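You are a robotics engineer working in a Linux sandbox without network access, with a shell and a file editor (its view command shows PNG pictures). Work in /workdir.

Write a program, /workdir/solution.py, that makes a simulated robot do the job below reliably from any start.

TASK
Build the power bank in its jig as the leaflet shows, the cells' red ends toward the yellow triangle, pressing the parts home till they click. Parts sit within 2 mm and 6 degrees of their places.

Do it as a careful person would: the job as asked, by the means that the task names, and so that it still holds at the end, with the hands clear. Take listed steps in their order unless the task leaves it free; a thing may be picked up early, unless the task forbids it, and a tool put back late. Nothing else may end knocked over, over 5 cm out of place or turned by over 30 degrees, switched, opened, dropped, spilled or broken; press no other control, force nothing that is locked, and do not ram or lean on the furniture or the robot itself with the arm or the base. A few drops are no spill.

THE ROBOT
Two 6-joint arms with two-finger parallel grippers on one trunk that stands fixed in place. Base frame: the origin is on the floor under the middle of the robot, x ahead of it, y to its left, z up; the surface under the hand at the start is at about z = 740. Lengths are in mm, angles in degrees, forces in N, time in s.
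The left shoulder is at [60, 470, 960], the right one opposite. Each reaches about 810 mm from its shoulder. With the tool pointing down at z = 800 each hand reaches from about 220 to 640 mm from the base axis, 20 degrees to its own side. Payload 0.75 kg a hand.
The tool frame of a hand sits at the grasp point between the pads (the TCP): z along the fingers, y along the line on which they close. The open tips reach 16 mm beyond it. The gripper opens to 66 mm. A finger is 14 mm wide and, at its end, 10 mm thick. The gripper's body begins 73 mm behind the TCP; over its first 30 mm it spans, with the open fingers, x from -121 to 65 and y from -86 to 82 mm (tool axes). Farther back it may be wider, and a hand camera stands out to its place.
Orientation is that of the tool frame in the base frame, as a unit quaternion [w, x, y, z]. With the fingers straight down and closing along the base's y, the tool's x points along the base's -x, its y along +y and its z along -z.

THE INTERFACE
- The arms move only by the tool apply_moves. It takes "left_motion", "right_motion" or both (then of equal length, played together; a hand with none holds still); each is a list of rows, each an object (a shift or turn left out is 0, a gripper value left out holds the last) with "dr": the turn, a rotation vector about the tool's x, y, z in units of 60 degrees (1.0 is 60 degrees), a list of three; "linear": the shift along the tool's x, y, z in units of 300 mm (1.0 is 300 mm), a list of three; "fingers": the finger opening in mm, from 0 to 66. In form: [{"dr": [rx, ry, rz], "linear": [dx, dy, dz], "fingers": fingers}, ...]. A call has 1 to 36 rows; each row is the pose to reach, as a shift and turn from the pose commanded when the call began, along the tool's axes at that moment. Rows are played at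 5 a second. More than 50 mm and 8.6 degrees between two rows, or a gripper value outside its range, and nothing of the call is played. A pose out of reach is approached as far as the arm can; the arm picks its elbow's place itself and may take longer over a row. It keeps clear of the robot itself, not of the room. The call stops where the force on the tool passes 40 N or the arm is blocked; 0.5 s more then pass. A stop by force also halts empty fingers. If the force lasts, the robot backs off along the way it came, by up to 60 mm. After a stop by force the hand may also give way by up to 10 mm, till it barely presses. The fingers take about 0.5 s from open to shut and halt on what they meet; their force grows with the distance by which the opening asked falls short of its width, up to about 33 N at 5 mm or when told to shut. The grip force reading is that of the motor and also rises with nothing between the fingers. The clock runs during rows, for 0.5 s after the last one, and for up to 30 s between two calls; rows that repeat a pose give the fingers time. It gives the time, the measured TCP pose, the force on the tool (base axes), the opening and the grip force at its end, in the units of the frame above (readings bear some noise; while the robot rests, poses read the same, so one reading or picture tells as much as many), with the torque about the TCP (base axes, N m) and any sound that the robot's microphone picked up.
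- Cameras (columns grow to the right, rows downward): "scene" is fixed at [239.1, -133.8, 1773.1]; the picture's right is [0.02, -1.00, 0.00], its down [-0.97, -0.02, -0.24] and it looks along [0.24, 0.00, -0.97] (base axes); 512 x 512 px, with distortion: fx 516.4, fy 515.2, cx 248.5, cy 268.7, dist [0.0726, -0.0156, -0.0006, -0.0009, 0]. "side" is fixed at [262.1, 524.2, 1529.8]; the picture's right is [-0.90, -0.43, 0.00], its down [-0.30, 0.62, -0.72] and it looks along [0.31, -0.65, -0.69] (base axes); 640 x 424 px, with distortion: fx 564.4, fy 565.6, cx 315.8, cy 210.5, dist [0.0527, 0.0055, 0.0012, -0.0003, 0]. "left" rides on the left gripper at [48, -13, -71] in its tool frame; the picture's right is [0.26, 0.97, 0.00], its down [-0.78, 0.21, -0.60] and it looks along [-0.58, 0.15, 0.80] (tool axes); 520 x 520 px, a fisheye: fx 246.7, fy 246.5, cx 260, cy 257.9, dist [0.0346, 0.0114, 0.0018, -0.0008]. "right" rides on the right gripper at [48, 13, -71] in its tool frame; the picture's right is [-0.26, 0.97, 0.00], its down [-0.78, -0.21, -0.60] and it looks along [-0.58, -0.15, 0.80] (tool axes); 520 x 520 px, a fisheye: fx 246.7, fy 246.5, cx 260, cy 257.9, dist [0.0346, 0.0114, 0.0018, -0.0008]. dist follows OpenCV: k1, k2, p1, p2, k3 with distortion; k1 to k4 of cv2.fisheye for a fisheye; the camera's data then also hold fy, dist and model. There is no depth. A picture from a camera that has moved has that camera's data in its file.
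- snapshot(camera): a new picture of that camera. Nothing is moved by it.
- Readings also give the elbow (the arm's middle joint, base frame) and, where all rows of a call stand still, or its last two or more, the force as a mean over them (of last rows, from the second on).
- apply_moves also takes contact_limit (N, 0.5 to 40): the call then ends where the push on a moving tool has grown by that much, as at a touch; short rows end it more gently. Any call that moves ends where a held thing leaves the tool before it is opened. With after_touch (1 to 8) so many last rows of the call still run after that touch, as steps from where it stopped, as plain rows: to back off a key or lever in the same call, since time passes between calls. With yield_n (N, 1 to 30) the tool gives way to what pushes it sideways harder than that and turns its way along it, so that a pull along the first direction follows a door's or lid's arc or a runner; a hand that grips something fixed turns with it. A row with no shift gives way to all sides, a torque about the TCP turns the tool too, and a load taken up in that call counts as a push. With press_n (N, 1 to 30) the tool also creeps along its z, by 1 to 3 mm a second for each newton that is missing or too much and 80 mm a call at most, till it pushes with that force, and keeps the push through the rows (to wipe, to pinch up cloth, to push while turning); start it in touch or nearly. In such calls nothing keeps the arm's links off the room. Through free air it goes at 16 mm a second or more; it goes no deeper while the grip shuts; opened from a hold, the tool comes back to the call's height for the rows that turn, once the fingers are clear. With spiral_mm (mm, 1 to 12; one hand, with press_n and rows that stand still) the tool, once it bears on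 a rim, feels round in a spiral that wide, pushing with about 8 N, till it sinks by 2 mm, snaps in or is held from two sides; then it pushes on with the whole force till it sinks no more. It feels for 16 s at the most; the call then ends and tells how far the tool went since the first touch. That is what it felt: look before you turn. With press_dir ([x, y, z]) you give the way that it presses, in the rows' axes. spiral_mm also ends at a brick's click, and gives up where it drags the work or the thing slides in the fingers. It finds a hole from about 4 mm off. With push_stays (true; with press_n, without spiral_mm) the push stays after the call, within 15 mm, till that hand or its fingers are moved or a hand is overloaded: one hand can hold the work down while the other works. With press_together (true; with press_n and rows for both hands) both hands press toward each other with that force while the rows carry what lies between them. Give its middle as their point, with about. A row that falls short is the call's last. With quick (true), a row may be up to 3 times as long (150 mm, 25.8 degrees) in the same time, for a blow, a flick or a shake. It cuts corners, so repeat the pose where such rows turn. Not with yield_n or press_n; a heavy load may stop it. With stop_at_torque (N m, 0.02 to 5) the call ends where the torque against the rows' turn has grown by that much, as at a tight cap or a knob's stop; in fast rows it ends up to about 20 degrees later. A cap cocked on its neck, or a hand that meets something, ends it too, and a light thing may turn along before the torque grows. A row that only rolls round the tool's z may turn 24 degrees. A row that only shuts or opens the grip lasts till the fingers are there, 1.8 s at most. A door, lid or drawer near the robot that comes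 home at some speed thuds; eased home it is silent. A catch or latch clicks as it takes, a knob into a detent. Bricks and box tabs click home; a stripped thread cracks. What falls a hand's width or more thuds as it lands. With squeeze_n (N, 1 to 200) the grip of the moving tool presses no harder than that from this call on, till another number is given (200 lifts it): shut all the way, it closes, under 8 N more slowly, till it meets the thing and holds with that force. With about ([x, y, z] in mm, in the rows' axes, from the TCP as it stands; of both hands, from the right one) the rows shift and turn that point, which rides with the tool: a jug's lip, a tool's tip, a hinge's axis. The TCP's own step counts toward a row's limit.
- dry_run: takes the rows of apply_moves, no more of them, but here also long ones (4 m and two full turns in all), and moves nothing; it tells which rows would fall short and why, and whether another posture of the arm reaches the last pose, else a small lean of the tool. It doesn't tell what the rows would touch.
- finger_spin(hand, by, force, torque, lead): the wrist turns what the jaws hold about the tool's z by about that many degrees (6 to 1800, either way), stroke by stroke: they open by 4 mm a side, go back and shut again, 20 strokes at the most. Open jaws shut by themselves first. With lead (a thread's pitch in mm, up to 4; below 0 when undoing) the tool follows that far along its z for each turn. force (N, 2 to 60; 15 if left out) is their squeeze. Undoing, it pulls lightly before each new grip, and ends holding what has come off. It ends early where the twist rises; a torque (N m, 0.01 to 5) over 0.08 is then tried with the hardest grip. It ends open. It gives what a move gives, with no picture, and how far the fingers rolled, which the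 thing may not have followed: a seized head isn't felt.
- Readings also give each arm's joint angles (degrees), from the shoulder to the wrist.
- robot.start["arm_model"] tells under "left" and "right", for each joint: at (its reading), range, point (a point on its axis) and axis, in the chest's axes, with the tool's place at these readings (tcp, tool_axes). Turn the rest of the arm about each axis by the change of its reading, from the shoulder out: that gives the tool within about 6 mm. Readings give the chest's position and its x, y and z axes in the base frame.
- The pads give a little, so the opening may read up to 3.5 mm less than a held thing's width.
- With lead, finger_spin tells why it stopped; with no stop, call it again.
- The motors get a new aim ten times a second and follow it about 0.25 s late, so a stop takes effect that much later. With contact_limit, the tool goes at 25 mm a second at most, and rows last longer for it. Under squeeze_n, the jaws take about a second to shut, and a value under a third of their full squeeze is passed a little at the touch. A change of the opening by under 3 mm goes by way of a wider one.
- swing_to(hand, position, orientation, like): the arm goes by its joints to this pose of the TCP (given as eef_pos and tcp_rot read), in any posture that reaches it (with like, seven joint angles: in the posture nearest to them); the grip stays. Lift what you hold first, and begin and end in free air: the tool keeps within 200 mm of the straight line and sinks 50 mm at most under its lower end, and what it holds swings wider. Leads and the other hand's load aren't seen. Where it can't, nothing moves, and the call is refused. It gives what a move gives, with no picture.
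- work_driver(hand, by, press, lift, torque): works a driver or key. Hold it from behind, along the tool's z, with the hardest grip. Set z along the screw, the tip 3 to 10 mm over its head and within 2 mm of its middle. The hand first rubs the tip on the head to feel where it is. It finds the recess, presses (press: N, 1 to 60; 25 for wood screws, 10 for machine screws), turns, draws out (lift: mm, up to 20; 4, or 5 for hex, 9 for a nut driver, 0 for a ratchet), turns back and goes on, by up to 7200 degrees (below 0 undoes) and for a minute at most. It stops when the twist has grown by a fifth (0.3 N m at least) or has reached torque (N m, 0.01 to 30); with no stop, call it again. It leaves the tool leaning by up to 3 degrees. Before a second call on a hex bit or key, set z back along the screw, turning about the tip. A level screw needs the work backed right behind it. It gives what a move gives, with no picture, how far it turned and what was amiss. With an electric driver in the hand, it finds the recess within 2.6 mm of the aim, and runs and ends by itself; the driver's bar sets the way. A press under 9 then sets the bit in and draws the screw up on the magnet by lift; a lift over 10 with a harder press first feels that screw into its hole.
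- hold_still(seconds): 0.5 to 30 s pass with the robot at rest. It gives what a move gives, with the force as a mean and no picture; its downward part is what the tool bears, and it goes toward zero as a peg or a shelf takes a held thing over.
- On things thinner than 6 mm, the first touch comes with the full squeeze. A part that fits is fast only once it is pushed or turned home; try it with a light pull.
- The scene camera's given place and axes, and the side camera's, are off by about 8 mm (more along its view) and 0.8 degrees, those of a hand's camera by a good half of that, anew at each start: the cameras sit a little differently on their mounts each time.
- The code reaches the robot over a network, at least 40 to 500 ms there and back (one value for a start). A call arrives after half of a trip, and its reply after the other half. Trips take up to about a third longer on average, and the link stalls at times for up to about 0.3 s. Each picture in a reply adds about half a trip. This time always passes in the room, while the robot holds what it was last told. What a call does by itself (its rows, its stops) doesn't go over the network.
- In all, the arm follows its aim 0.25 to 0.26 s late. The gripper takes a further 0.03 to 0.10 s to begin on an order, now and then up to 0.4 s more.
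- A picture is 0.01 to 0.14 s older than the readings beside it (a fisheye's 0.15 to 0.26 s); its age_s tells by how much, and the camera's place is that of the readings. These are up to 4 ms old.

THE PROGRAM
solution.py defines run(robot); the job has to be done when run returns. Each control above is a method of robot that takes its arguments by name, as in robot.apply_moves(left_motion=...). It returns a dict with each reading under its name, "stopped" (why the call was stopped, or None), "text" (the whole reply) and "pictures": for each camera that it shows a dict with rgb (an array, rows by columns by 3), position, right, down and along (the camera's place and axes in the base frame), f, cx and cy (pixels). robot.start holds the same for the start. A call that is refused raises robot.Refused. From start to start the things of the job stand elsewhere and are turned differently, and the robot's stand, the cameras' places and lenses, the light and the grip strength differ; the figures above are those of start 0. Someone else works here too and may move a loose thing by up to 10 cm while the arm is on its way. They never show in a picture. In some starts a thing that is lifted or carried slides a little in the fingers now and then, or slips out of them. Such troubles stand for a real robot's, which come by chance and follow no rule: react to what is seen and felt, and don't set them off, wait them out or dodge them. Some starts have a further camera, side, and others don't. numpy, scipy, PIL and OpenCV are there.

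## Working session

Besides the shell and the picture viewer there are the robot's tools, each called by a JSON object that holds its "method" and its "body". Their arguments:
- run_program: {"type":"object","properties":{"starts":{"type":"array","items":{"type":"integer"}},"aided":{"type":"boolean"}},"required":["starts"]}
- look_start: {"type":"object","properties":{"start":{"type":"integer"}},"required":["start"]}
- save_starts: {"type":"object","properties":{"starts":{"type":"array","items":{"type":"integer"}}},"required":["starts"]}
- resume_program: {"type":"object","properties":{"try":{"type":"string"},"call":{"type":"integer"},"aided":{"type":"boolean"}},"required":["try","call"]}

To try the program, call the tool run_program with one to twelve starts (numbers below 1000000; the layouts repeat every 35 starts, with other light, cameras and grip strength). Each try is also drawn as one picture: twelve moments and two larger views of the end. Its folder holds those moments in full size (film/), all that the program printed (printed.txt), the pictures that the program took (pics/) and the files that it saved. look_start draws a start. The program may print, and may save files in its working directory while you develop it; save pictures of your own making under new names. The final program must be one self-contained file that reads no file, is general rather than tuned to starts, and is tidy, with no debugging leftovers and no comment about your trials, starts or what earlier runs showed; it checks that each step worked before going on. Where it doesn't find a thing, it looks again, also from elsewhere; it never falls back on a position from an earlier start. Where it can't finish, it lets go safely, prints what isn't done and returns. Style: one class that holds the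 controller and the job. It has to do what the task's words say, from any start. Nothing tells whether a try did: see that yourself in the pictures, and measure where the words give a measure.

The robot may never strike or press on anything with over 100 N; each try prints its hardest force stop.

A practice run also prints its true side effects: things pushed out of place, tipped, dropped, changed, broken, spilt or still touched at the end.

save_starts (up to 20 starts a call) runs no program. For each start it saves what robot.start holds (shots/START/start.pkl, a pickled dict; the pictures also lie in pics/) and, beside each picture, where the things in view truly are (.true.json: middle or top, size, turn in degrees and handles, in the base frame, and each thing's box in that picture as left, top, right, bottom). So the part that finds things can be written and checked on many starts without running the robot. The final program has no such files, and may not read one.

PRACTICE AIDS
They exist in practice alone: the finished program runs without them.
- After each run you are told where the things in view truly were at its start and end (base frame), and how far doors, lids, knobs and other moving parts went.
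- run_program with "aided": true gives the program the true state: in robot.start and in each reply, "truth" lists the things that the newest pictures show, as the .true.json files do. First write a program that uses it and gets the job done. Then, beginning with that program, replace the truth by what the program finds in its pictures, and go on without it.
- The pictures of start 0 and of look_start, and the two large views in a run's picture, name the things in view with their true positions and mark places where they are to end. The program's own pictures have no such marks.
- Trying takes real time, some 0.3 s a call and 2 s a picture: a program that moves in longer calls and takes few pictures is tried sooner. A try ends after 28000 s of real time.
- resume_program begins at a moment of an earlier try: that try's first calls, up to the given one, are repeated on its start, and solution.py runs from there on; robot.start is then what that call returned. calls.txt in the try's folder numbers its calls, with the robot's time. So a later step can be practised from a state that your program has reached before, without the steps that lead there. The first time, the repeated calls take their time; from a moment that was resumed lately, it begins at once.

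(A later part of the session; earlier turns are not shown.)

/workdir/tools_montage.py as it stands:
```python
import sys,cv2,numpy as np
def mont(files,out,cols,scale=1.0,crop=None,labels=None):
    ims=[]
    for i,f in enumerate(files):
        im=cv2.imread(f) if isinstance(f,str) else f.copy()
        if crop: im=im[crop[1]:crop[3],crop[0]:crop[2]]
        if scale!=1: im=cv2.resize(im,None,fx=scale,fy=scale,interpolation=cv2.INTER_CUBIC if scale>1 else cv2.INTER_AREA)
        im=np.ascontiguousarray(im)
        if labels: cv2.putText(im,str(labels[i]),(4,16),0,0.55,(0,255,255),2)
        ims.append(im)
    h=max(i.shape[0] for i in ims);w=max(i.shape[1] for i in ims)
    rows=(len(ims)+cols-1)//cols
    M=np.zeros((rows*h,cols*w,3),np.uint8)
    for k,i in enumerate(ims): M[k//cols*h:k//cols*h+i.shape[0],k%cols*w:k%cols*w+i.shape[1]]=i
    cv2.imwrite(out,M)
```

```bash
cd /workdir; sed -n 480,600p runs/041_start5/log.txt | cut -c1-190; cat mc1.py | head -60; cat lib/rp.py
```

```text
 980  2686   refit upper shell 0.65 1142 [ 0.04  0.05 -0.3  -0.06  0.01  0.03] (345.1 116.2 758.0 h23.7 up-1.00)  #198
 981  2691   settle 1 [-0.29 -0.23  0.37]
 983  2694  put_aside
 985  2701   release (333.2 11.5 769.1 h0.2 up-1.00) seat (369.1 200.2 776.1 h0.3 up1.00) gap 47.2 [-10.1  16.6   4.3]
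 994  2723   locate upper shell at [333.  12.] 0.69 m370 (329.0 10.2 768.4 h-1.7 up-1.00)  #199 5.3s
 994  2723  plan upper shell None  0.6s
 994  2723  plan upper shell None DARING 0.6s
 994  2723  drag 67.4 left [ 13.73 -14.55   0.  ] [329.03  10.23 779.92] lean 0 6.6s
 994  2723  turning 1.6511593546183707
 997  2744   refit upper shell 0.85 466 [ 0.1  -0.16  0.48 -0.06  0.1   0.09] (329.1 10.1 767.8 h-1.6 up-1.00)  #200
 999  2749   settle 1 [-0.5  -0.23  0.26]
1012  2783   locate upper shell at [336.   3.] 0.55 m223 (347.5 -4.7 760.2 h-179.7 up0.92)  #201 6.7s
1012  2783  plan upper shell right w47.8 g4.0 take 4.9 lean 23 gap 56.8 leave 0.7 lean 0 rise 0.0 (array([333.,  14., 758.]), -180, 'up1.0')  1.1s
1016  2802   refit upper shell 0.74 522 [-1.17 -0.08 -1.05 -3.79 -0.34  0.  ] (346.4 -4.8 759.2 h-179.7 up0.95)  #202
1018  2804   refit upper shell 0.63 798 [-0.23  0.14 -0.45 -0.15  0.14  0.05] (346.1 -4.7 758.7 h-179.7 up0.95)  #203
1018  2804   locate upper shell at [346.  -5.] 0.67 m328 (338.9 -4.7 758.7 h0.3 up0.95)  #204 5.7s
1019  2814   settle 1 [ 0.19 -0.13 -0.43]
1022  2818   held (0.54) 0.52 258 gap 47.8 [-0.12  0.75 -0.74  0.02 -0.03 -0.34]  (346.0 -5.3 779.3 h-179.7 up0.95)  #205
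1024  2823   held (0.52) 0.51 258 gap 47.8 [ 0.    0.01 -0.12  0.01 -0.09 -0.01]  (333.4 15.1 774.2 h-179.7 up1.00)  #206
1027  2834 RECOVER the upper shell cannot be set down
1029  2836  plan upper shell right w47.8 g4.0 take - leave 1.0 lean 0 rise 0.0 (array([333.,  14., 758.]), 0, 'up1.0')  0.3s
1032  2844   held (0.53) 0.30 266 gap 48.0 [-0.96 -0.29 -3.88 -0.43  0.92  0.5 ] SLID (332.4 14.4 778.9 h-0.4 up1.00)  #207
1032  2844  plan upper shell right w47.8 g4.0 take - leave 0.9 lean 1 rise 0.0 (array([333.,  14., 758.]), 0, 'up1.0')  0.3s
1034  2847   held (0.58) 0.48 258 gap 48.0 [-0.13  0.   -0.05  0.   -0.05 -0.01]  (332.7 13.6 772.5 h0.3 up1.00)  #208
1037  2857 RECOVER the upper shell cannot be set down
1039  2859  plan upper shell right w47.8 g4.0 take - leave 4.9 lean 1 rise 0.0 (array([333.,  14., 758.]), 0, 'up1.0')  0.3s
1041  2860   held (0.58) 0.53 257 gap 48.0 [-0.93 -0.04 -0.49 -0.07  0.25 -0.12]  (332.7 14.4 775.6 h0.3 up1.00)  #209
1044  2871 RECOVER the upper shell cannot be set down
1046  2873  plan upper shell right w47.8 g4.0 take - leave 5.0 lean 1 rise 0.0 (array([333.,  14., 758.]), -180, 'up1.0')  0.3s
1049  2881   held (0.56) 0.53 259 gap 48.0 [-0.47 -0.49  0.11 -0.37  0.23  0.06]  (333.6 13.8 775.1 h-179.9 up1.00)  #210
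1052  2892 RECOVER the upper shell cannot be set down
1054  2893  plan upper shell right w47.8 g4.0 take - leave 8.9 lean 1 rise 0.0 (array([333.,  14., 758.]), -180, 'up1.0')  0.4s
1056  2895   held (0.61) 0.59 261 gap 47.6 [ 1.64 -0.07 -1.84  0.53 -0.69  0.06]  (331.3 14.6 777.1 h-179.8 up1.00)  #211
1059  2906 RECOVER the upper shell cannot be set down
1061  2908  plan upper shell right w47.8 g4.0 take - leave 9.1 lean 1 rise 0.0 (array([333.,  14., 758.]), 0, 'up1.0')  0.2s
1064  2916   held (0.58) 0.57 257 gap 47.2 [ 0.2   0.08 -0.98  0.21  0.71  0.02] SLID (332.7 14.3 775.5 h0.2 up1.00)  #212
1064  2916  plan upper shell right w47.8 g4.0 take - leave 8.5 lean 1 rise 0.0 (array([333.,  14., 758.]), 0, 'up1.0')  0.3s
1066  2919   held (0.56) 0.54 257 gap 47.2 [ 0.85 -0.01 -0.    0.12  0.02 -0.  ]  (334.2 14.1 772.5 h0.2 up1.00)  #213
1069  2929 RECOVER the upper shell cannot be set down
1071  2931  plan upper shell right w47.8 g4.0 take - leave 12.0 lean 1 rise 0.0 (array([333.,  14., 758.]), -180, 'up1.0')  0.3s
1074  2939   held (0.61) 0.60 259 gap 47.2 [ 0.16 -0.12 -0.21  0.16 -0.2   0.03]  (332.7 14.7 775.5 h-179.8 up1.00)  #214
1077  2950 RECOVER the upper shell cannot be set down
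1079  2952  plan upper shell right w47.8 g4.0 take - leave 12.6 lean 1 rise 0.0 (array([333.,  14., 758.]), 0, 'up1.0')  0.3s
1082  2960   held (0.61) 0.61 254 gap 47.1 [ 0.33  0.05 -0.43  0.06  0.42  0.04]  (332.5 14.1 774.7 h0.2 up1.00)  #215
1085  2970 RECOVER the upper shell cannot be set down
1087  2972  plan upper shell right w47.8 g4.0 take - leave 16.1 lean 1 rise 0.0 (array([333.,  14., 758.]), -180, 'up1.0')  0.2s
1090  2981   held (0.61) 0.61 256 gap 47.4 [-0.05 -0.08 -0.13  0.15 -0.36 -0.05]  (333.9 14.6 775.5 h-179.8 up1.00)  #216
1093  2992 RECOVER the upper shell cannot be set down
1095  2994  plan upper shell right w47.8 g4.0 take - leave 16.7 lean 1 rise 0.0 (array([333.,  14., 758.]), 0, 'up1.0')  0.4s
1098  3002   held (0.58) 0.58 254 gap 47.4 [ 0.15  0.05 -0.75  0.16  0.48  0.04]  (333.3 14.7 776.2 h0.1 up1.00)  #217
1101  3013 RECOVER the upper shell cannot be set down
1103  3015  plan upper shell right w47.8 g4.0 take - leave 20.2 lean 1 rise 0.0 (array([333.,  14., 758.]), -180, 'up1.0')  0.3s
1106  3023   held (0.62) 0.62 254 gap 47.4 [ 0.15 -0.08 -0.16  0.14  0.05 -0.02]  (333.4 14.7 775.9 h-179.9 up1.00)  #218
1109  3034 RECOVER the upper shell cannot be set down
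1111  3036  plan upper shell right w47.8 g4.0 take - leave 20.7 lean 1 rise 0.0 (array([333.,  14., 758.]), 0, 'up1.0')  0.4s
1114  3045   held (0.60) 0.60 253 gap 47.4 [ 0.25  0.02 -0.22  0.12  0.07 -0.05]  (332.6 12.6 773.2 h0.3 up1.00)  #219
1117  3055 RECOVER the upper shell cannot be set down
1119  3057  plan upper shell right w47.8 g4.0 take - leave 24.2 lean 1 rise 0.0 (array([333.,  14., 758.]), -180, 'up1.0')  0.3s
1122  3066   held (0.61) 0.61 257 gap 47.4 [-0.3  -0.07 -0.03  0.09 -0.73 -0.01]  (333.7 14.5 776.0 h-179.5 up1.00)  #220
1125  3077 RECOVER the upper shell cannot be set down
1127  3078  plan upper shell right w47.8 g4.0 take - leave 24.6 lean 1 rise 0.0 (array([333.,  14., 758.]), 0, 'up1.0')  0.3s
1130  3087   held (0.60) 0.59 252 gap 47.2 [ 0.12  0.03 -0.44  0.06  0.36 -0.  ]  (333.7 14.7 775.7 h0.4 up1.00)  #221
1133  3098 RECOVER the upper shell cannot be set down
1135  3100  plan upper shell right w47.8 g4.0 take - leave 28.1 lean 1 rise 0.0 (array([333.,  14., 758.]), -180, 'up1.0')  0.3s
1138  3108   held (0.61) 0.61 254 gap 47.1 [-0.19 -0.06 -0.06  0.08 -0.57  0.01]  (333.0 13.6 775.2 h-179.7 up1.00)  #222
1141  3119 RECOVER the upper shell cannot be set down
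1143  3120  plan upper shell right w47.8 g4.0 take - leave 28.5 lean 1 rise 0.0 (array([333.,  14., 758.]), 0, 'up1.0')  0.3s
1146  3129   held (0.60) 0.60 253 gap 47.1 [ 0.09  0.02 -0.17  0.03  0.2  -0.08] SLID (333.6 14.5 775.5 h0.5 up1.00)  #223
1146  3129  plan upper shell right w47.8 g4.0 take - leave 27.6 lean 1 rise 0.0 (array([333.,  14., 758.]), 0, 'up1.0')  0.2s
1148  3131   held (0.59) 0.59 253 gap 47.1 [-0.21  0.02 -0.08  0.02 -0.1  -0.03]  (332.4 13.6 772.8 h0.6 up1.00)  #224
1151  3141 RECOVER the upper shell cannot be set down
1153  3143  plan upper shell right w47.8 g4.0 take - leave 30.8 lean 1 rise 0.0 (array([333.,  14., 758.]), -180, 'up1.0')  0.3s
1156  3152   held (0.61) 0.61 257 gap 47.1 [-0.04 -0.08 -0.05  0.02 -0.29  0.05]  (334.5 14.4 775.7 h-179.7 up1.00)  #225
1159  3163 RECOVER the upper shell cannot be set down
1161  3164  plan upper shell right w47.8 g4.0 take - leave 31.7 lean 1 rise 0.0 (array([333.,  14., 758.]), 0, 'up1.0')  0.3s
1164  3173   held (0.58) 0.58 253 gap 47.0 [ 0.14  0.01 -0.18  0.15  0.26 -0.06]  (333.7 15.3 776.2 h0.5 up1.00)  #226
1167  3184 RECOVER the upper shell cannot be set down
1169  3185  plan upper shell right w47.8 g4.0 take - leave 34.9 lean 1 rise 0.0 (array([333.,  14., 758.]), -180, 'up1.0')  0.3s
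1172  3194   held (0.61) 0.61 256 gap 47.0 [-0.12 -0.06 -0.05  0.15 -0.63  0.01]  (333.0 13.3 773.7 h-179.8 up1.00)  #227
1175  3205 RECOVER the upper shell cannot be set down
1177  3207  plan upper shell right w47.8 g4.0 take - leave 35.8 lean 1 rise 0.0 (array([333.,  14., 758.]), 0, 'up1.0')  0.5s
1180  3216   held (0.60) 0.60 254 gap 47.0 [ 0.07  0.03 -0.1   0.01  0.47 -0.05]  (333.9 15.1 776.2 h-0.1 up1.00)  #228
1183  3226 RECOVER the upper shell cannot be set down
1185  3228  plan upper shell right w47.8 g4.0 take - leave 39.0 lean 1 rise 0.0 (array([333.,  14., 758.]), -180, 'up1.0')  0.2s
1188  3237   held (0.61) 0.61 259 gap 47.2 [-0.15 -0.05 -0.08  0.07 -0.59  0.02]  (333.0 14.8 775.8 h-179.6 up1.00)  #229
1191  3247 RECOVER the upper shell cannot be set down
1193  3249  plan upper shell right w47.8 g4.0 take - leave 39.9 lean 1 rise 0.0 (array([333.,  14., 758.]), 0, 'up1.0')  0.3s
1196  3258   held (0.59) 0.59 254 gap 47.4 [ 0.04  0.02 -0.15  0.01  0.47 -0.02]  (333.7 14.8 775.6 h-0.0 up1.00)  #230
1199  3268 RECOVER the upper shell cannot be set down
1201  3270  plan upper shell right w47.8 g4.0 take - leave 43.1 lean 1 rise 0.0 (array([333.,  14., 758.]), -180, 'up1.0')  0.4s
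1204  3278   held (0.61) 0.61 256 gap 47.4 [ 0.02 -0.06 -0.06  0.11 -0.3  -0.01]  (333.3 15.1 775.9 h-179.4 up1.00)  #231
1207  3289 RECOVER the upper shell cannot be set down
1209  3291  plan upper shell right w47.8 g4.0 take - leave 44.0 lean 1 rise 0.0 (array([333.,  14., 758.]), 0, 'up1.0')  0.2s
1212  3299   held (0.59) 0.59 253 gap 47.3 [ 0.08  0.03 -0.19  0.06  0.53 -0.01]  (334.0 15.2 775.5 h0.1 up1.00)  #232
1215  3310 RECOVER the upper shell cannot be set down
1217  3312  plan upper shell right w47.8 g4.0 take - leave 47.2 lean 1 rise 0.0 (array([333.,  14., 758.]), -180, 'up1.0')  0.4s
1220  3320   held (0.61) 0.38 255 gap 47.3 [-2.29 -0.14  5.74  0.41 -2.5   0.02] SLID (334.7 14.2 770.8 h-179.8 up1.00)  #233
1220  3320  plan upper shell right w47.8 g4.0 take - leave 43.8 lean 3 rise 0.0 (array([333.,  14., 758.]), 0, 'up1.0')  0.2s
1223  3330   held (0.56) 0.56 263 gap 47.3 [ 0.14  0.04 -0.04  0.02  0.31 -0.04]  (333.8 14.9 774.0 h-0.1 up1.00)  #234
1226  3340 RECOVER the upper shell cannot be set down
1228  3342  plan upper shell right w47.8 g4.0 take - leave 44.5 lean 3 rise 0.0 (array([333.,  14., 758.]), -180, 'up1.0')  0.4s
1231  3351   held (0.60) 0.60 263 gap 47.3 [ 0.05 -0.05 -0.27  0.1  -0.03 -0.05]  (333.0 15.1 775.8 h-179.5 up1.00)  #235
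1234  3362 RECOVER the upper shell cannot be set down
1236  3364  plan upper shell right w47.8 g4.0 take - leave 47.9 lean 3 rise 0.0 (array([333.,  14., 758.]), 0, 'up1.0')  0.2s
1239  3372   held (0.57) 0.54 263 gap 47.3 [ 0.28  0.06 -0.57  0.18  0.55  0.08]  (333.9 15.4 776.5 h-0.1 up1.00)  #236
1242  3383 RECOVER the upper shell cannot be set down
1244  3385  plan upper shell right w47.8 g4.0 take - leave 48.6 lean 3 rise 0.0 (array([333.,  14., 758.]), -180, 'up1.0')  0.2s
1247  3394   held (0.61) 0.60 266 gap 47.3 [ 0.07 -0.06 -0.07  0.16 -0.25  0.03]  (332.3 14.4 774.8 h-179.4 up1.00)  #237
1250  3404 RECOVER the upper shell cannot be set down
1252  3406  plan upper shell right w47.8 g4.0 take - leave 52.0 lean 3 rise 0.0 (array([333.,  14., 758.]), 0, 'up1.0')  0.3s
1255  3415   held (0.58) 0.55 263 gap 47.3 [ 0.19  0.05 -0.17  0.1   0.69 -0.07]  (333.6 14.8 775.5 h-0.1 up1.00)  #238
1258  3426 RECOVER the upper shell cannot be set down
1260  3427  plan upper shell right w47.8 g4.0 take - leave 52.7 lean 3 rise 0.0 (array([333.,  14., 758.]), -180, 'up1.0')  0.2s
1263  3436   held (0.61) 0.59 271 gap 47.3 [-0.07 -0.07 -0.06  0.13 -0.5   0.03]  (332.6 15.1 775.6 h-179.4 up1.00)  #239
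1266  3447 RECOVER the upper shell cannot be set down
1268  3448  plan upper shell right w47.8 g4.0 take - leave 56.0 lean 3 rise 0.0 (array([333.,  14., 758.]), 0, 'up1.0')  0.4s
1271  3457   held (0.57) 0.54 263 gap 47.3 [ 0.06  0.05 -0.11  0.09  0.03 -0.07]  (333.1 13.5 773.7 h0.2 up1.00)  #240
1274  3468 RECOVER the upper shell cannot be set down
1276  3469 FAILED the upper shell is not built in: the upper shell cannot be set down
1276  3469  put_aside
1279  3481   release (346.3 -4.1 769.1 h-179.8 up1.00) seat (369.1 200.3 776.1 h0.3 up1.00) gap 47.3 [4.8 6.5 5.6]
# how often can a displaced part not be taken?
from lib.rp import *
import re
rng=np.random.default_rng(int(sys.argv[2]) if len(sys.argv)>2 else 0)
def loadck(path):
    s=int(re.search(r'start(\d+)',path)[1]);r=Fake(s)
    class B(PowerBankBuilder):load=TR.Traced.load
    b=B(r);b.load(path);return b
def rest(model,pose,relief):
    for _ in range(3):pose=leaning(model,pose,relief)
    return shift(z=overlap(relief[:1],apply(pose,skin(model.corners,2)))[0])@pose
def cases(mode,n):
    files=sorted(glob.glob('/workdir/runs/03[89]_start*/ck_step*.pkl'));out=[]
    while len(out)<n:
        f=files[rng.integers(len(files))];i=int(f[-6:-4]);b=loadck(f);part=b.parts[i]
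        if part.pose is None:continue
        b.choose_among_equals(part) if part.name=='cell' and rng.random()<0 else None
        relief=relief_of(b.scenery(part));p0=part.pose;seat=b.seat_of(part)
        if mode=='person':
            for _ in range(20):
                a,d=rng.uniform(0,2*np.pi),rng.uniform(40,100)
                pose=shift(d*np.cos(a),d*np.sin(a))@spun(p0,rng.uniform(-40,40))
                pts=apply(pose,skin(part.model.corners,3));h=height_at(relief[3],pts);l=height_at(relief[0],pts)
                if h.max()-l.min()<0.3 and h.max()<746 and pts[:,0].min()>225:break
            else:continue
            pose=standing(part.model,pose,l.min())
        else:
            t=rng.uniform(0,1)**1.5;c=p0[:3,3]*(1-t)+seat[:3,3]*t+rng.normal(0,25 if part.name=='cell' else 10,3)
            dy=(heading(seat)-heading(p0)+180)%360-180
            st=part.kind.stances[0] if len(part.kind.stances)<3 or rng.random()<0.4 else part.kind.stances[rng.integers(2,len(part.kind.stances))]
            pose=shift(c[0],c[1],800)@turn(z=heading(p0)+dy*t+rng.normal(0,12))@st
            pose=rest(part.model,pose,relief)
            if abs((inverse(shift(*pose[:3,3])@st)@pose)[:3,:3]@st[2,:3]@st[2,:3])<0.8 and 0:continue
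        out.append((f,i,pose))
    return out
def judge(f,i,pose):
    b=loadck(f);part=b.parts[i];part.pose=pose
    for a in b.arms:a.held=None
    if b.lies_in_seat(part):return 'seat',0
    h=b.easiest_hold(part,pose,b.relief_around(part))
    if np.isfinite(h.cost):return 'hold',h.cost
    if part.name=='cell':
        class Stop(Exception):pass
        def tt(arm):raise Stop
        b.take_turn=tt
        try:b.roll_free(part)
        except Stop:return 'roll',0
    try:return 'turn',b.turning_hold(part).cost
    except Mishap:return 'NONE',0
if __name__=='__main__':
    mode=sys.argv[1];fn='scratch/mc_%s.pkl'%mode
    if not os.path.exists(fn):pickle.dump(cases(mode,300),open(fn,'wb'))
    C=pickle.load(open(fn,'rb'));import collections;R=collections.defaultdict(collections.Counter);bad=[]
    for k,(f,i,pose) in enumerate(C):
        r,c=judge(f,i,pose);R[STEPS[i][0]][r if c<15 or r!='hold' else 'tight']+=1
        if r in('NONE','turn'):bad.append(k);print(k,r,f[14:25],STEPS[i][0],pose[:3,3].round(),'h%.0f'%heading(pose),'tilt %.0f'%(np.arccos(np.abs(pose[2,:3]).max())/DEG),flush=True)
    for k,v in R.items():print(k,dict(v))
    pickle.dump(bad,open('scratch/mc_bad_%s.pkl'%mode,'wb'))
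# replay of traced runs
from lib.exp import *
import lib.trace as TR
os.remove('log.txt')
def ck(run,s,n,cls=None):
    d='/workdir/runs/%s_start%d/'%(run,s);r=Fake(s)
    class B(cls or PowerBankBuilder):load=TR.Traced.load
    b=B(r);e=b.load(d+'ck_snap%04d.pkl'%n)
    r.pic=dict(e['pic'],rgb=cv2.imdecode(e['pic']['rgb'],1));arm=b.left if e['arm']=='left' else b.right
    return b,arm,b.snapshot(arm)
def snaps(run,s):return [int(f[-8:-4]) for f in sorted(glob.glob('/workdir/runs/%s_start%d/ck_snap*'%(run,s)))]
```

```bash
cd /workdir; sed -n 425,482p runs/041_start5/log.txt | cut -c1-190; cat fm.py | head -40; ./py fm.py b 3 041:5:196+,199+,201+,204+,206+,208+
```

```text
 880  2402   refit port panel 0.77 67 [-0.65 -0.42  0.    0.01  0.01  0.57] (314.1 0.4 773.9 h-36.6 up1.00)  #177
 882  2404   refit port panel 0.69 150 [ 0.07  0.07 -0.05  0.01  0.02 -0.27] (314.2 0.5 773.8 h-36.8 up1.00)  #178
 887  2415   ground 0.00 calls 5
 890  2426   settle 3 [ 0.07 -0.32  0.49]
 893  2430   held (0.56) 0.38 73 gap 5.3 [-0.27 -0.02  0.7  -2.65 -2.24  0.39]  (314.6 1.8 792.3 h-37.3 up1.00)  #179
 896  2436   held (0.58) 0.52 62 gap 5.2 [ 0.09 -0.    0.02  0.09  0.17 -0.14]  (284.2 199.9 794.8 h0.5 up1.00)  #180
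 896  2436   asm 0.75 1523 jig [ 0.04 -0.07  0.53 -0.87  0.22  0.23] shell in jig [-0.25  0.01  0.05]
 898  2439   held (0.60) 0.47 75 gap 5.2 [-0.23  0.03 -0.01 -1.71  1.28 -1.59]  (284.8 199.7 788.2 h1.9 up1.00)  #181
 898  2439   asm 0.74 1461 jig [-0.08 -0.18  0.35 -0.64  0.27  0.22] shell in jig [-0.28 -0.02  0.08]
 902  2452   wiggle [-0.47  0.12 -1.4 ] -> [-0.7   0.75 -4.46] [-0.4 -0.9  1.6]
 904  2454   held (0.51) 0.48 74 gap 5.1 [ 0.11 -0.32  0.28  0.18 -0.31 -0.77]  (284.0 200.1 774.9 h1.6 up1.00)  #182
 904  2454   asm 0.72 1263 jig [-0.02  0.09  0.94 -0.97  0.32  0.17] shell in jig [-0.23 -0.02  0.04]
 904  2454   in [-0.38  0.28  2.75  0.81 -0.14  1.13] 3.0 low 4.9 nudge 0.0 [-0.4 -0.7 -7.9]
 904  2454   release (284.0 200.1 774.9 h1.6 up1.00) seat (284.4 199.7 772.2 h0.4 up1.00) gap 5.1 [-0.4 -0.7 -7.9]
 908  2461   asm 0.75 1593 jig [ 0.04 -0.18  0.61 -0.79  0.54  0.18] shell in jig [-0.1  -0.03  0.06]
 908  2461   refit port panel 0.68 60 [-0.19 -0.66 -0.71  0.01  0.07 -0.06] (284.4 198.8 773.5 h0.4 up1.00)  #183
 911  2472   settle 1 [-0.52  0.32 -0.67]
      [913]  snap
 913  2476   push left 3.3333333333333335 [-1.31  1.74 -1.07] [-1.4  1.6  5.6]
 914  2478  pressed port panel -1.1 clicked 
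 914  2478 DONE port panel  clicks 9
 914  2478 STEP 10 upper shell cpu 446 mem 302
 914  2478  plan upper shell left w47.8 g0.0 take 0.0 lean 0 gap 63.8 leave 0.0 lean 1 rise 0.0 SEAT  0.1s
 916  2481   refit upper shell 0.46 354 [ 2.22  1.29 -0.73  0.01 -0.19 -0.29] (335.0 14.6 766.6 h-0.1 up1.00)  #184
 916  2481   locate upper shell at [335.  15.] 0.97 m233 (333.0 14.0 759.0 h-0.2 up1.00)  #185 2.6s
 916  2481 RECOVER the upper shell is not where it was
 923  2496   locate upper shell at [335.  15.] 0.97 m440 (333.0 14.2 759.1 h-0.2 up1.00)  #186 4.1s
 923  2496  plan upper shell left w47.8 g0.0 take 0.4 lean 0 gap 63.8 leave 0.0 lean 0 rise 0.0 SEAT  0.2s
 925  2503   refit upper shell 0.97 287 [-0.46  0.16 -0.04 -0.03 -0.1   0.03] (332.6 14.3 759.1 h-0.1 up1.00)  #187
 927  2505   refit upper shell 0.97 568 [ 0.   -0.19  0.05 -0.07 -0.08  0.03] (332.6 14.1 759.1 h-0.1 up1.00)  #188
 929  2512   settle 2 [ 0.36 -0.21  0.99]
 932  2516   held (0.78) 0.78 283 gap 47.3 [ 0.61 -0.02 -0.07  0.3  -0.21  0.12]  (332.6 16.2 778.7 h-0.2 up1.00)  #189
 933  2520 CHAOS drop upper shell t0.79 (366.3 158.9 799.2 h-5.1 up1.00)
 934  2522 RECOVER chaos
 939  2531 overview scene
 945  2547   locate upper shell at [366. 159.] 0.36 m53 (361.4 128.2 755.6 h-0.1 up-1.00)  #190 5.5s
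 945  2547  plan upper shell None  0.7s
 945  2547  plan upper shell None DARING 0.6s
 945  2547  drag 71.7 left [20.   -0.02  0.  ] [361.4  128.22 768.22] lean 0 1.8s
 945  2547  turning 19.431406286547958
 948  2567   refit upper shell 0.52 601 [-0.4  -2.17  0.83  7.34 -0.65  0.19] (361.0 126.0 756.4 h0.1 up-1.00)  #191
 948  2567   locate upper shell at [361. 126.] 0.65 m169 (361.1 126.6 751.9 h0.2 up-0.95)  #192 4.8s
 950  2574   refit upper shell 0.39 910 [ 0.43  0.31 -0.31  0.9   0.27  0.2 ] (361.4 126.4 756.1 h0.3 up-1.00)  #193
 950  2574   locate upper shell at [361. 126.] 0.66 m314 (361.2 126.6 752.0 h0.2 up-0.95)  #194 5.9s
 952  2587   settle 2 [ 0.29 -0.7   0.3 ]
 954  2595  put_aside
 956  2603   release (333.0 13.7 769.2 h0.4 up-1.00) seat (369.1 200.3 776.1 h0.3 up1.00) gap 0.0 [-12.5  20.2   3. ]
 967  2634   locate upper shell at [333.  14.] 0.03 m-160 (323.2 40.5 751.2 h-80.8 up1.00)  #195 6.3s
 970  2648 overview scene
 976  2668   locate upper shell at [345. 114.] 0.62 m384 (345.1 116.3 758.3 h23.7 up-1.00)  #196 6.2s
 976  2668  plan upper shell None  0.8s
 976  2668  plan upper shell None DARING 0.7s
 976  2668  drag 71.4 left [  8.03 -18.32   0.  ] [345.12 116.29 770.86] lean 0 3.2s
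 976  2668  turning 2.006951494158954
 978  2684   refit upper shell 0.68 547 [-0.12 -0.14  0.01 -0.06 -0.03 -0.01] (345.0 116.1 758.3 h23.7 up-1.00)  #197
 980  2686   refit upper shell 0.65 1142 [ 0.04  0.05 -0.3  -0.06  0.01  0.03] (345.1 116.2 758.0 h23.7 up-1.00)  #198
 981  2691   settle 1 [-0.29 -0.23  0.37]
 983  2694  put_aside
# fm.py out cols run:start:n,n,n ...   montage of fit pictures (last view only unless n ends with +)
import sys,glob,cv2
from tools_montage import mont
ims=[];L=[]
for a in sys.argv[3:]:
    r,s,ns=a.split(':')
    for n in ns.split(','):
        im=cv2.imread(glob.glob('/workdir/runs/%s_start%s/f%03d_*'%(r,s,int(n.strip('+'))))[0])
        for k in range(0 if n.endswith('+') else im.shape[1]-300,im.shape[1],300):ims.append(im[:,k:k+300]);L.append(s+'#'+n)
mont(ims,'/workdir/v/%s.png'%sys.argv[1],int(sys.argv[2]),labels=L)
```

View /workdir/v/b.png

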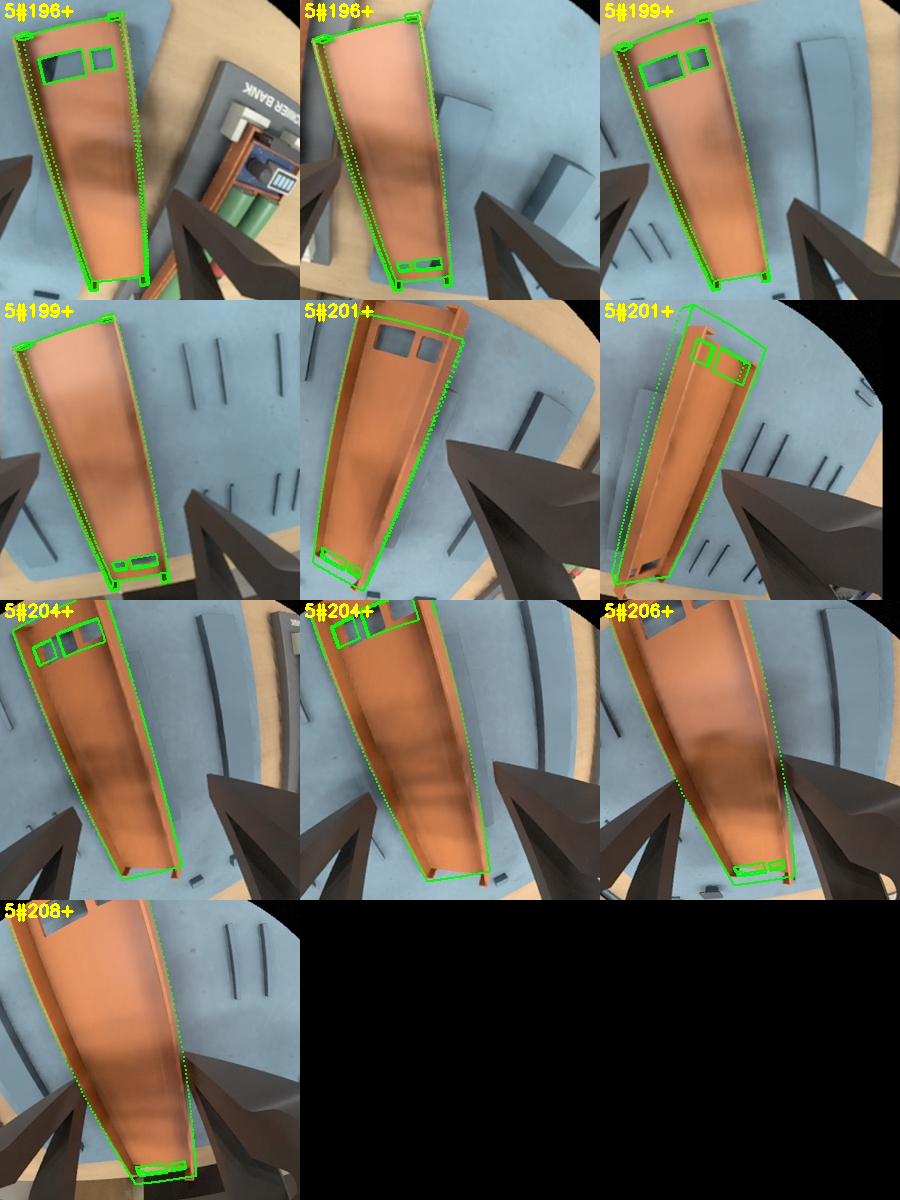

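```bash
cd /workdir; ./py fm.py b 4 041:1:76+,79+,83+,84+,85+,86,88+,92+,93; cat src/c_models.py
```

```text
# --------------------------------------------------------------------- models
# A part's origin is its middle; built in, its x axis points to the jig's triangle.

WOOD, BLUE, ORANGE, RUST = (205, 165, 115), (85, 125, 155), (190, 100, 55), (150, 75, 45)
SLATE, GREY, WHITE, BLACK = (72, 78, 88), (92, 93, 95), (215, 210, 198), (42, 41, 42)
YELLOW, GREEN, RED, NAVY = (205, 170, 35), (70, 135, 70), (200, 40, 35), (40, 65, 130)
SILVER, SKY, PAPER = (175, 175, 178), (140, 170, 190), (195, 190, 178)
STAND = 13.0


def part_shape(height, *groups):
    """A shape whose solids are given from its underside up."""
    return shape(*[(colour, *[solid - (0, 0, height / 2) for solid in solids]) for colour, *solids in groups])


def jig_shape():
    end = np.vstack([box(88.4, 94.4, 12.4, 30.4, 12.5, 23.7), box(90.25, 94.4, 12.4, 30.4, 26.5, 26.5)[::2]])
    side = np.vstack([box(76.4, 88.4, 24.4, 30.4, 12.5, 23.7), box(76.4, 88.4, 26.25, 30.4, 26.5, 26.5)[::2]])
    triangle = np.array([(x, y, z) for x, y in ((96, 12), (96, -12), (112.9, 0)) for z in (12.5, 25.4)])
    return shape((SLATE, slab(226.6, 82.8, 0, 12.5)), (GREY, slab(167.6, 31.6, 12.5, 19.4)),
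                 (WHITE, *mirrored(end, 0, 1), *mirrored(side, 0, 1)), (YELLOW, triangle))


def cradles_shape():
    rails = [slab(39, 2.2, 5, 9) + (x, y + side, 0) for x, y, side in product((-7.5, -105), (-46, -105.5), (-10, 10))]
    rails += [slab(2.2, 19.5, 5, 9) + (x + side, -103.3, 0) for x, side in product((124, 70), (-4.8, 4.8))]
    stands = [slab(length, width, 5, STAND) + (x, y, 0) for x, y, length, width in (
        (-52, 108, 141, 28), (-47, 28, 111, 28), (100, 108, 12, 24), (100, 50, 7, 12), (100, -40, 9, 14))]
    return shape((SLATE, *rails, *stands, slab(111, 28, STAND, STAND + 8.8) + (-47, 28, 0)))


def lower_shell_shape():
    ribs = [box(x0, x1, -20.6, 20.6, 2, 11.7)
            for x0, x1 in ((-81.55, -80.4), (-57.95, -56.1), (9.95, 12.36), (78.5, 81.46))]
    signs = [sign + (x, 0, 0) for x in (0, 68.5)
             for mark in (box(-48, -45, 6, 16, 2, 2.05), box(-1, 2, 6, 16, 2, 2.05), box(-4.5, 5.5, 9.5, 12.5, 2, 2.05))
             for sign in mirrored(mark, 1)]
    return part_shape(
        13.4, (RUST, slab(175.8, 45.2, 0, 2), *mirrored(box(-80.4, -57.95, 13, 20.6, 2, 7.7), 1)),
        (ORANGE, *mirrored(box(-87.9, 87.9, 22.6, 23.9, 0, 11.2), 1), *mirrored(box(-80, 80, 20.6, 21.8, 2, 13.4), 1),
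         *mirrored(box(86.4, 87.9, 17.5, 22.6, 2, 11.2), 0, 1), *ribs, box(-56.1, 78.5, -1.45, 1.45, 2, 11.1)),
        (BLACK, *signs))


def upper_shell_shape():
    roof = [box(*extent, 8.8, 10.8) for extent in (
        (-87.9, -75.5, -23.9, 23.9), (-62.8, 87.9, -23.9, 23.9), (-75.5, -62.8, 17.2, 23.9),
        (-75.5, -62.8, -7, -3.5), (-75.5, -62.8, -23.9, -17), (-75.5, -74.3, -17, -7), (-64.1, -62.8, -17, -7))]
    return part_shape(10.8, (ORANGE, *roof, *mirrored(box(-87.9, 87.9, 22.4, 23.9, 0, 8.8), 1),
                             *mirrored(box(86.4, 87.9, 17.4, 22.4, 0, 8.8), 0, 1)))


def panel_shape(colour, *marks):
    return part_shape(18.6, (colour, slab(6, 33.9, 0, 18.6), slab(1.6, 38.7, 0, 18.6)), *marks)


def finger_shapes(side):
    """The wedge of a finger and the bulk behind it, with the tip on the closing plane."""
    wedge = np.vstack([box(-5, 5, 0, 1.5, 16, 16)[::2], box(-22.7, 14.85, 4.9, 23.6, -34, -34)[::2]])
    bulk = [box(-26, 17, 4.9, 27.5, -75, -34), rod((9.5, 5), (9.5, 27.5), axis=1, at=(15.5, 0, -49))]
    return [shape((BLACK, *[solid * (1, side, 1) + (4, 0, 0) for solid in solids])) for solids in ([wedge], bulk)]


FINGERS = {side: finger_shapes(side) for side in (1, -1)}
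DESK = shape((WOOD, box(100, 1300, -1500, 1500, TABLE - 40, TABLE)))
MAT = shape((WOOD, slab(120, 120, -10, 0)))
BACKDROP = shape(((150, 145, 135), box(-3000, 3000, -3000, 3000, 100, 200)))
JIG = jig_shape()
TRAY = shape((BLUE, slab(299.2, 279.2, 0, 5, 8)))
CRADLES = cradles_shape()
LOWER_SHELL = lower_shell_shape()
UPPER_SHELL = upper_shell_shape()
CELL = shape((GREEN, rod((8.75, -32.3), (8.75, 25), axis=0)), (RED, rod((8.75, 25), (8.75, 32.3), axis=0)),
             (WOOD, rod((4.3, 32.3), (4.3, 32.35), axis=0), rod((8.7, -32.35), (8.7, -32.3), axis=0)))
CHARGE_BOARD = part_shape(
    5, (NAVY, slab(22, 40, 0, 1.6)), (SILVER, rod((2.2, 1.6), (2.2, 5), at=(0, -12, 0))),
    (BLACK, *mirrored(box(6.1, 7.15, -4.3, 18, 1.6, 1.9), 0), box(-7.15, 7.15, -4.3, -3.2, 1.6, 1.9),
     box(-7.15, 7.15, 16.9, 18, 1.6, 1.9)))
BUTTON = part_shape(15, (BLACK, rod((4.5, 0), (4.5, 14.2), (3.8, 15))))
INDICATOR = part_shape(9.6, (WHITE, slab(12, 20, 0, 9)), (BLACK, slab(10.2, 18.1, 9, 9.05)),
                       (SKY, *[box(-3.6, 3.6, y - 1.5, y + 1.5, 9.05, 9.1) for y in (-6.3, -2.1, 2.1, 6.3)]))
TORCH_PANEL = panel_shape(WHITE, (YELLOW, *[box(3, 3.1, y - 3, y + 3, 6.3, 12.3) for y in (-10, 0, 10)]))
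PORT_PANEL = panel_shape(BLACK, (SILVER, box(-3.1, -3, 0, 14.2, 5.6, 12.6), box(-3.1, -3, -13.4, -3.6, 6.9, 11.3)),
                         (NAVY, box(-3.15, -3.1, 1.2, 13, 6.8, 11.4)),
                         (BLACK, box(-3.15, -3.1, -12.2, -4.8, 8.1, 10.1)))
WINDOW = part_shape(3, (BLACK, slab(17, 25, 1.8, 3, 2), slab(12, 20, 0, 1.8)))
```

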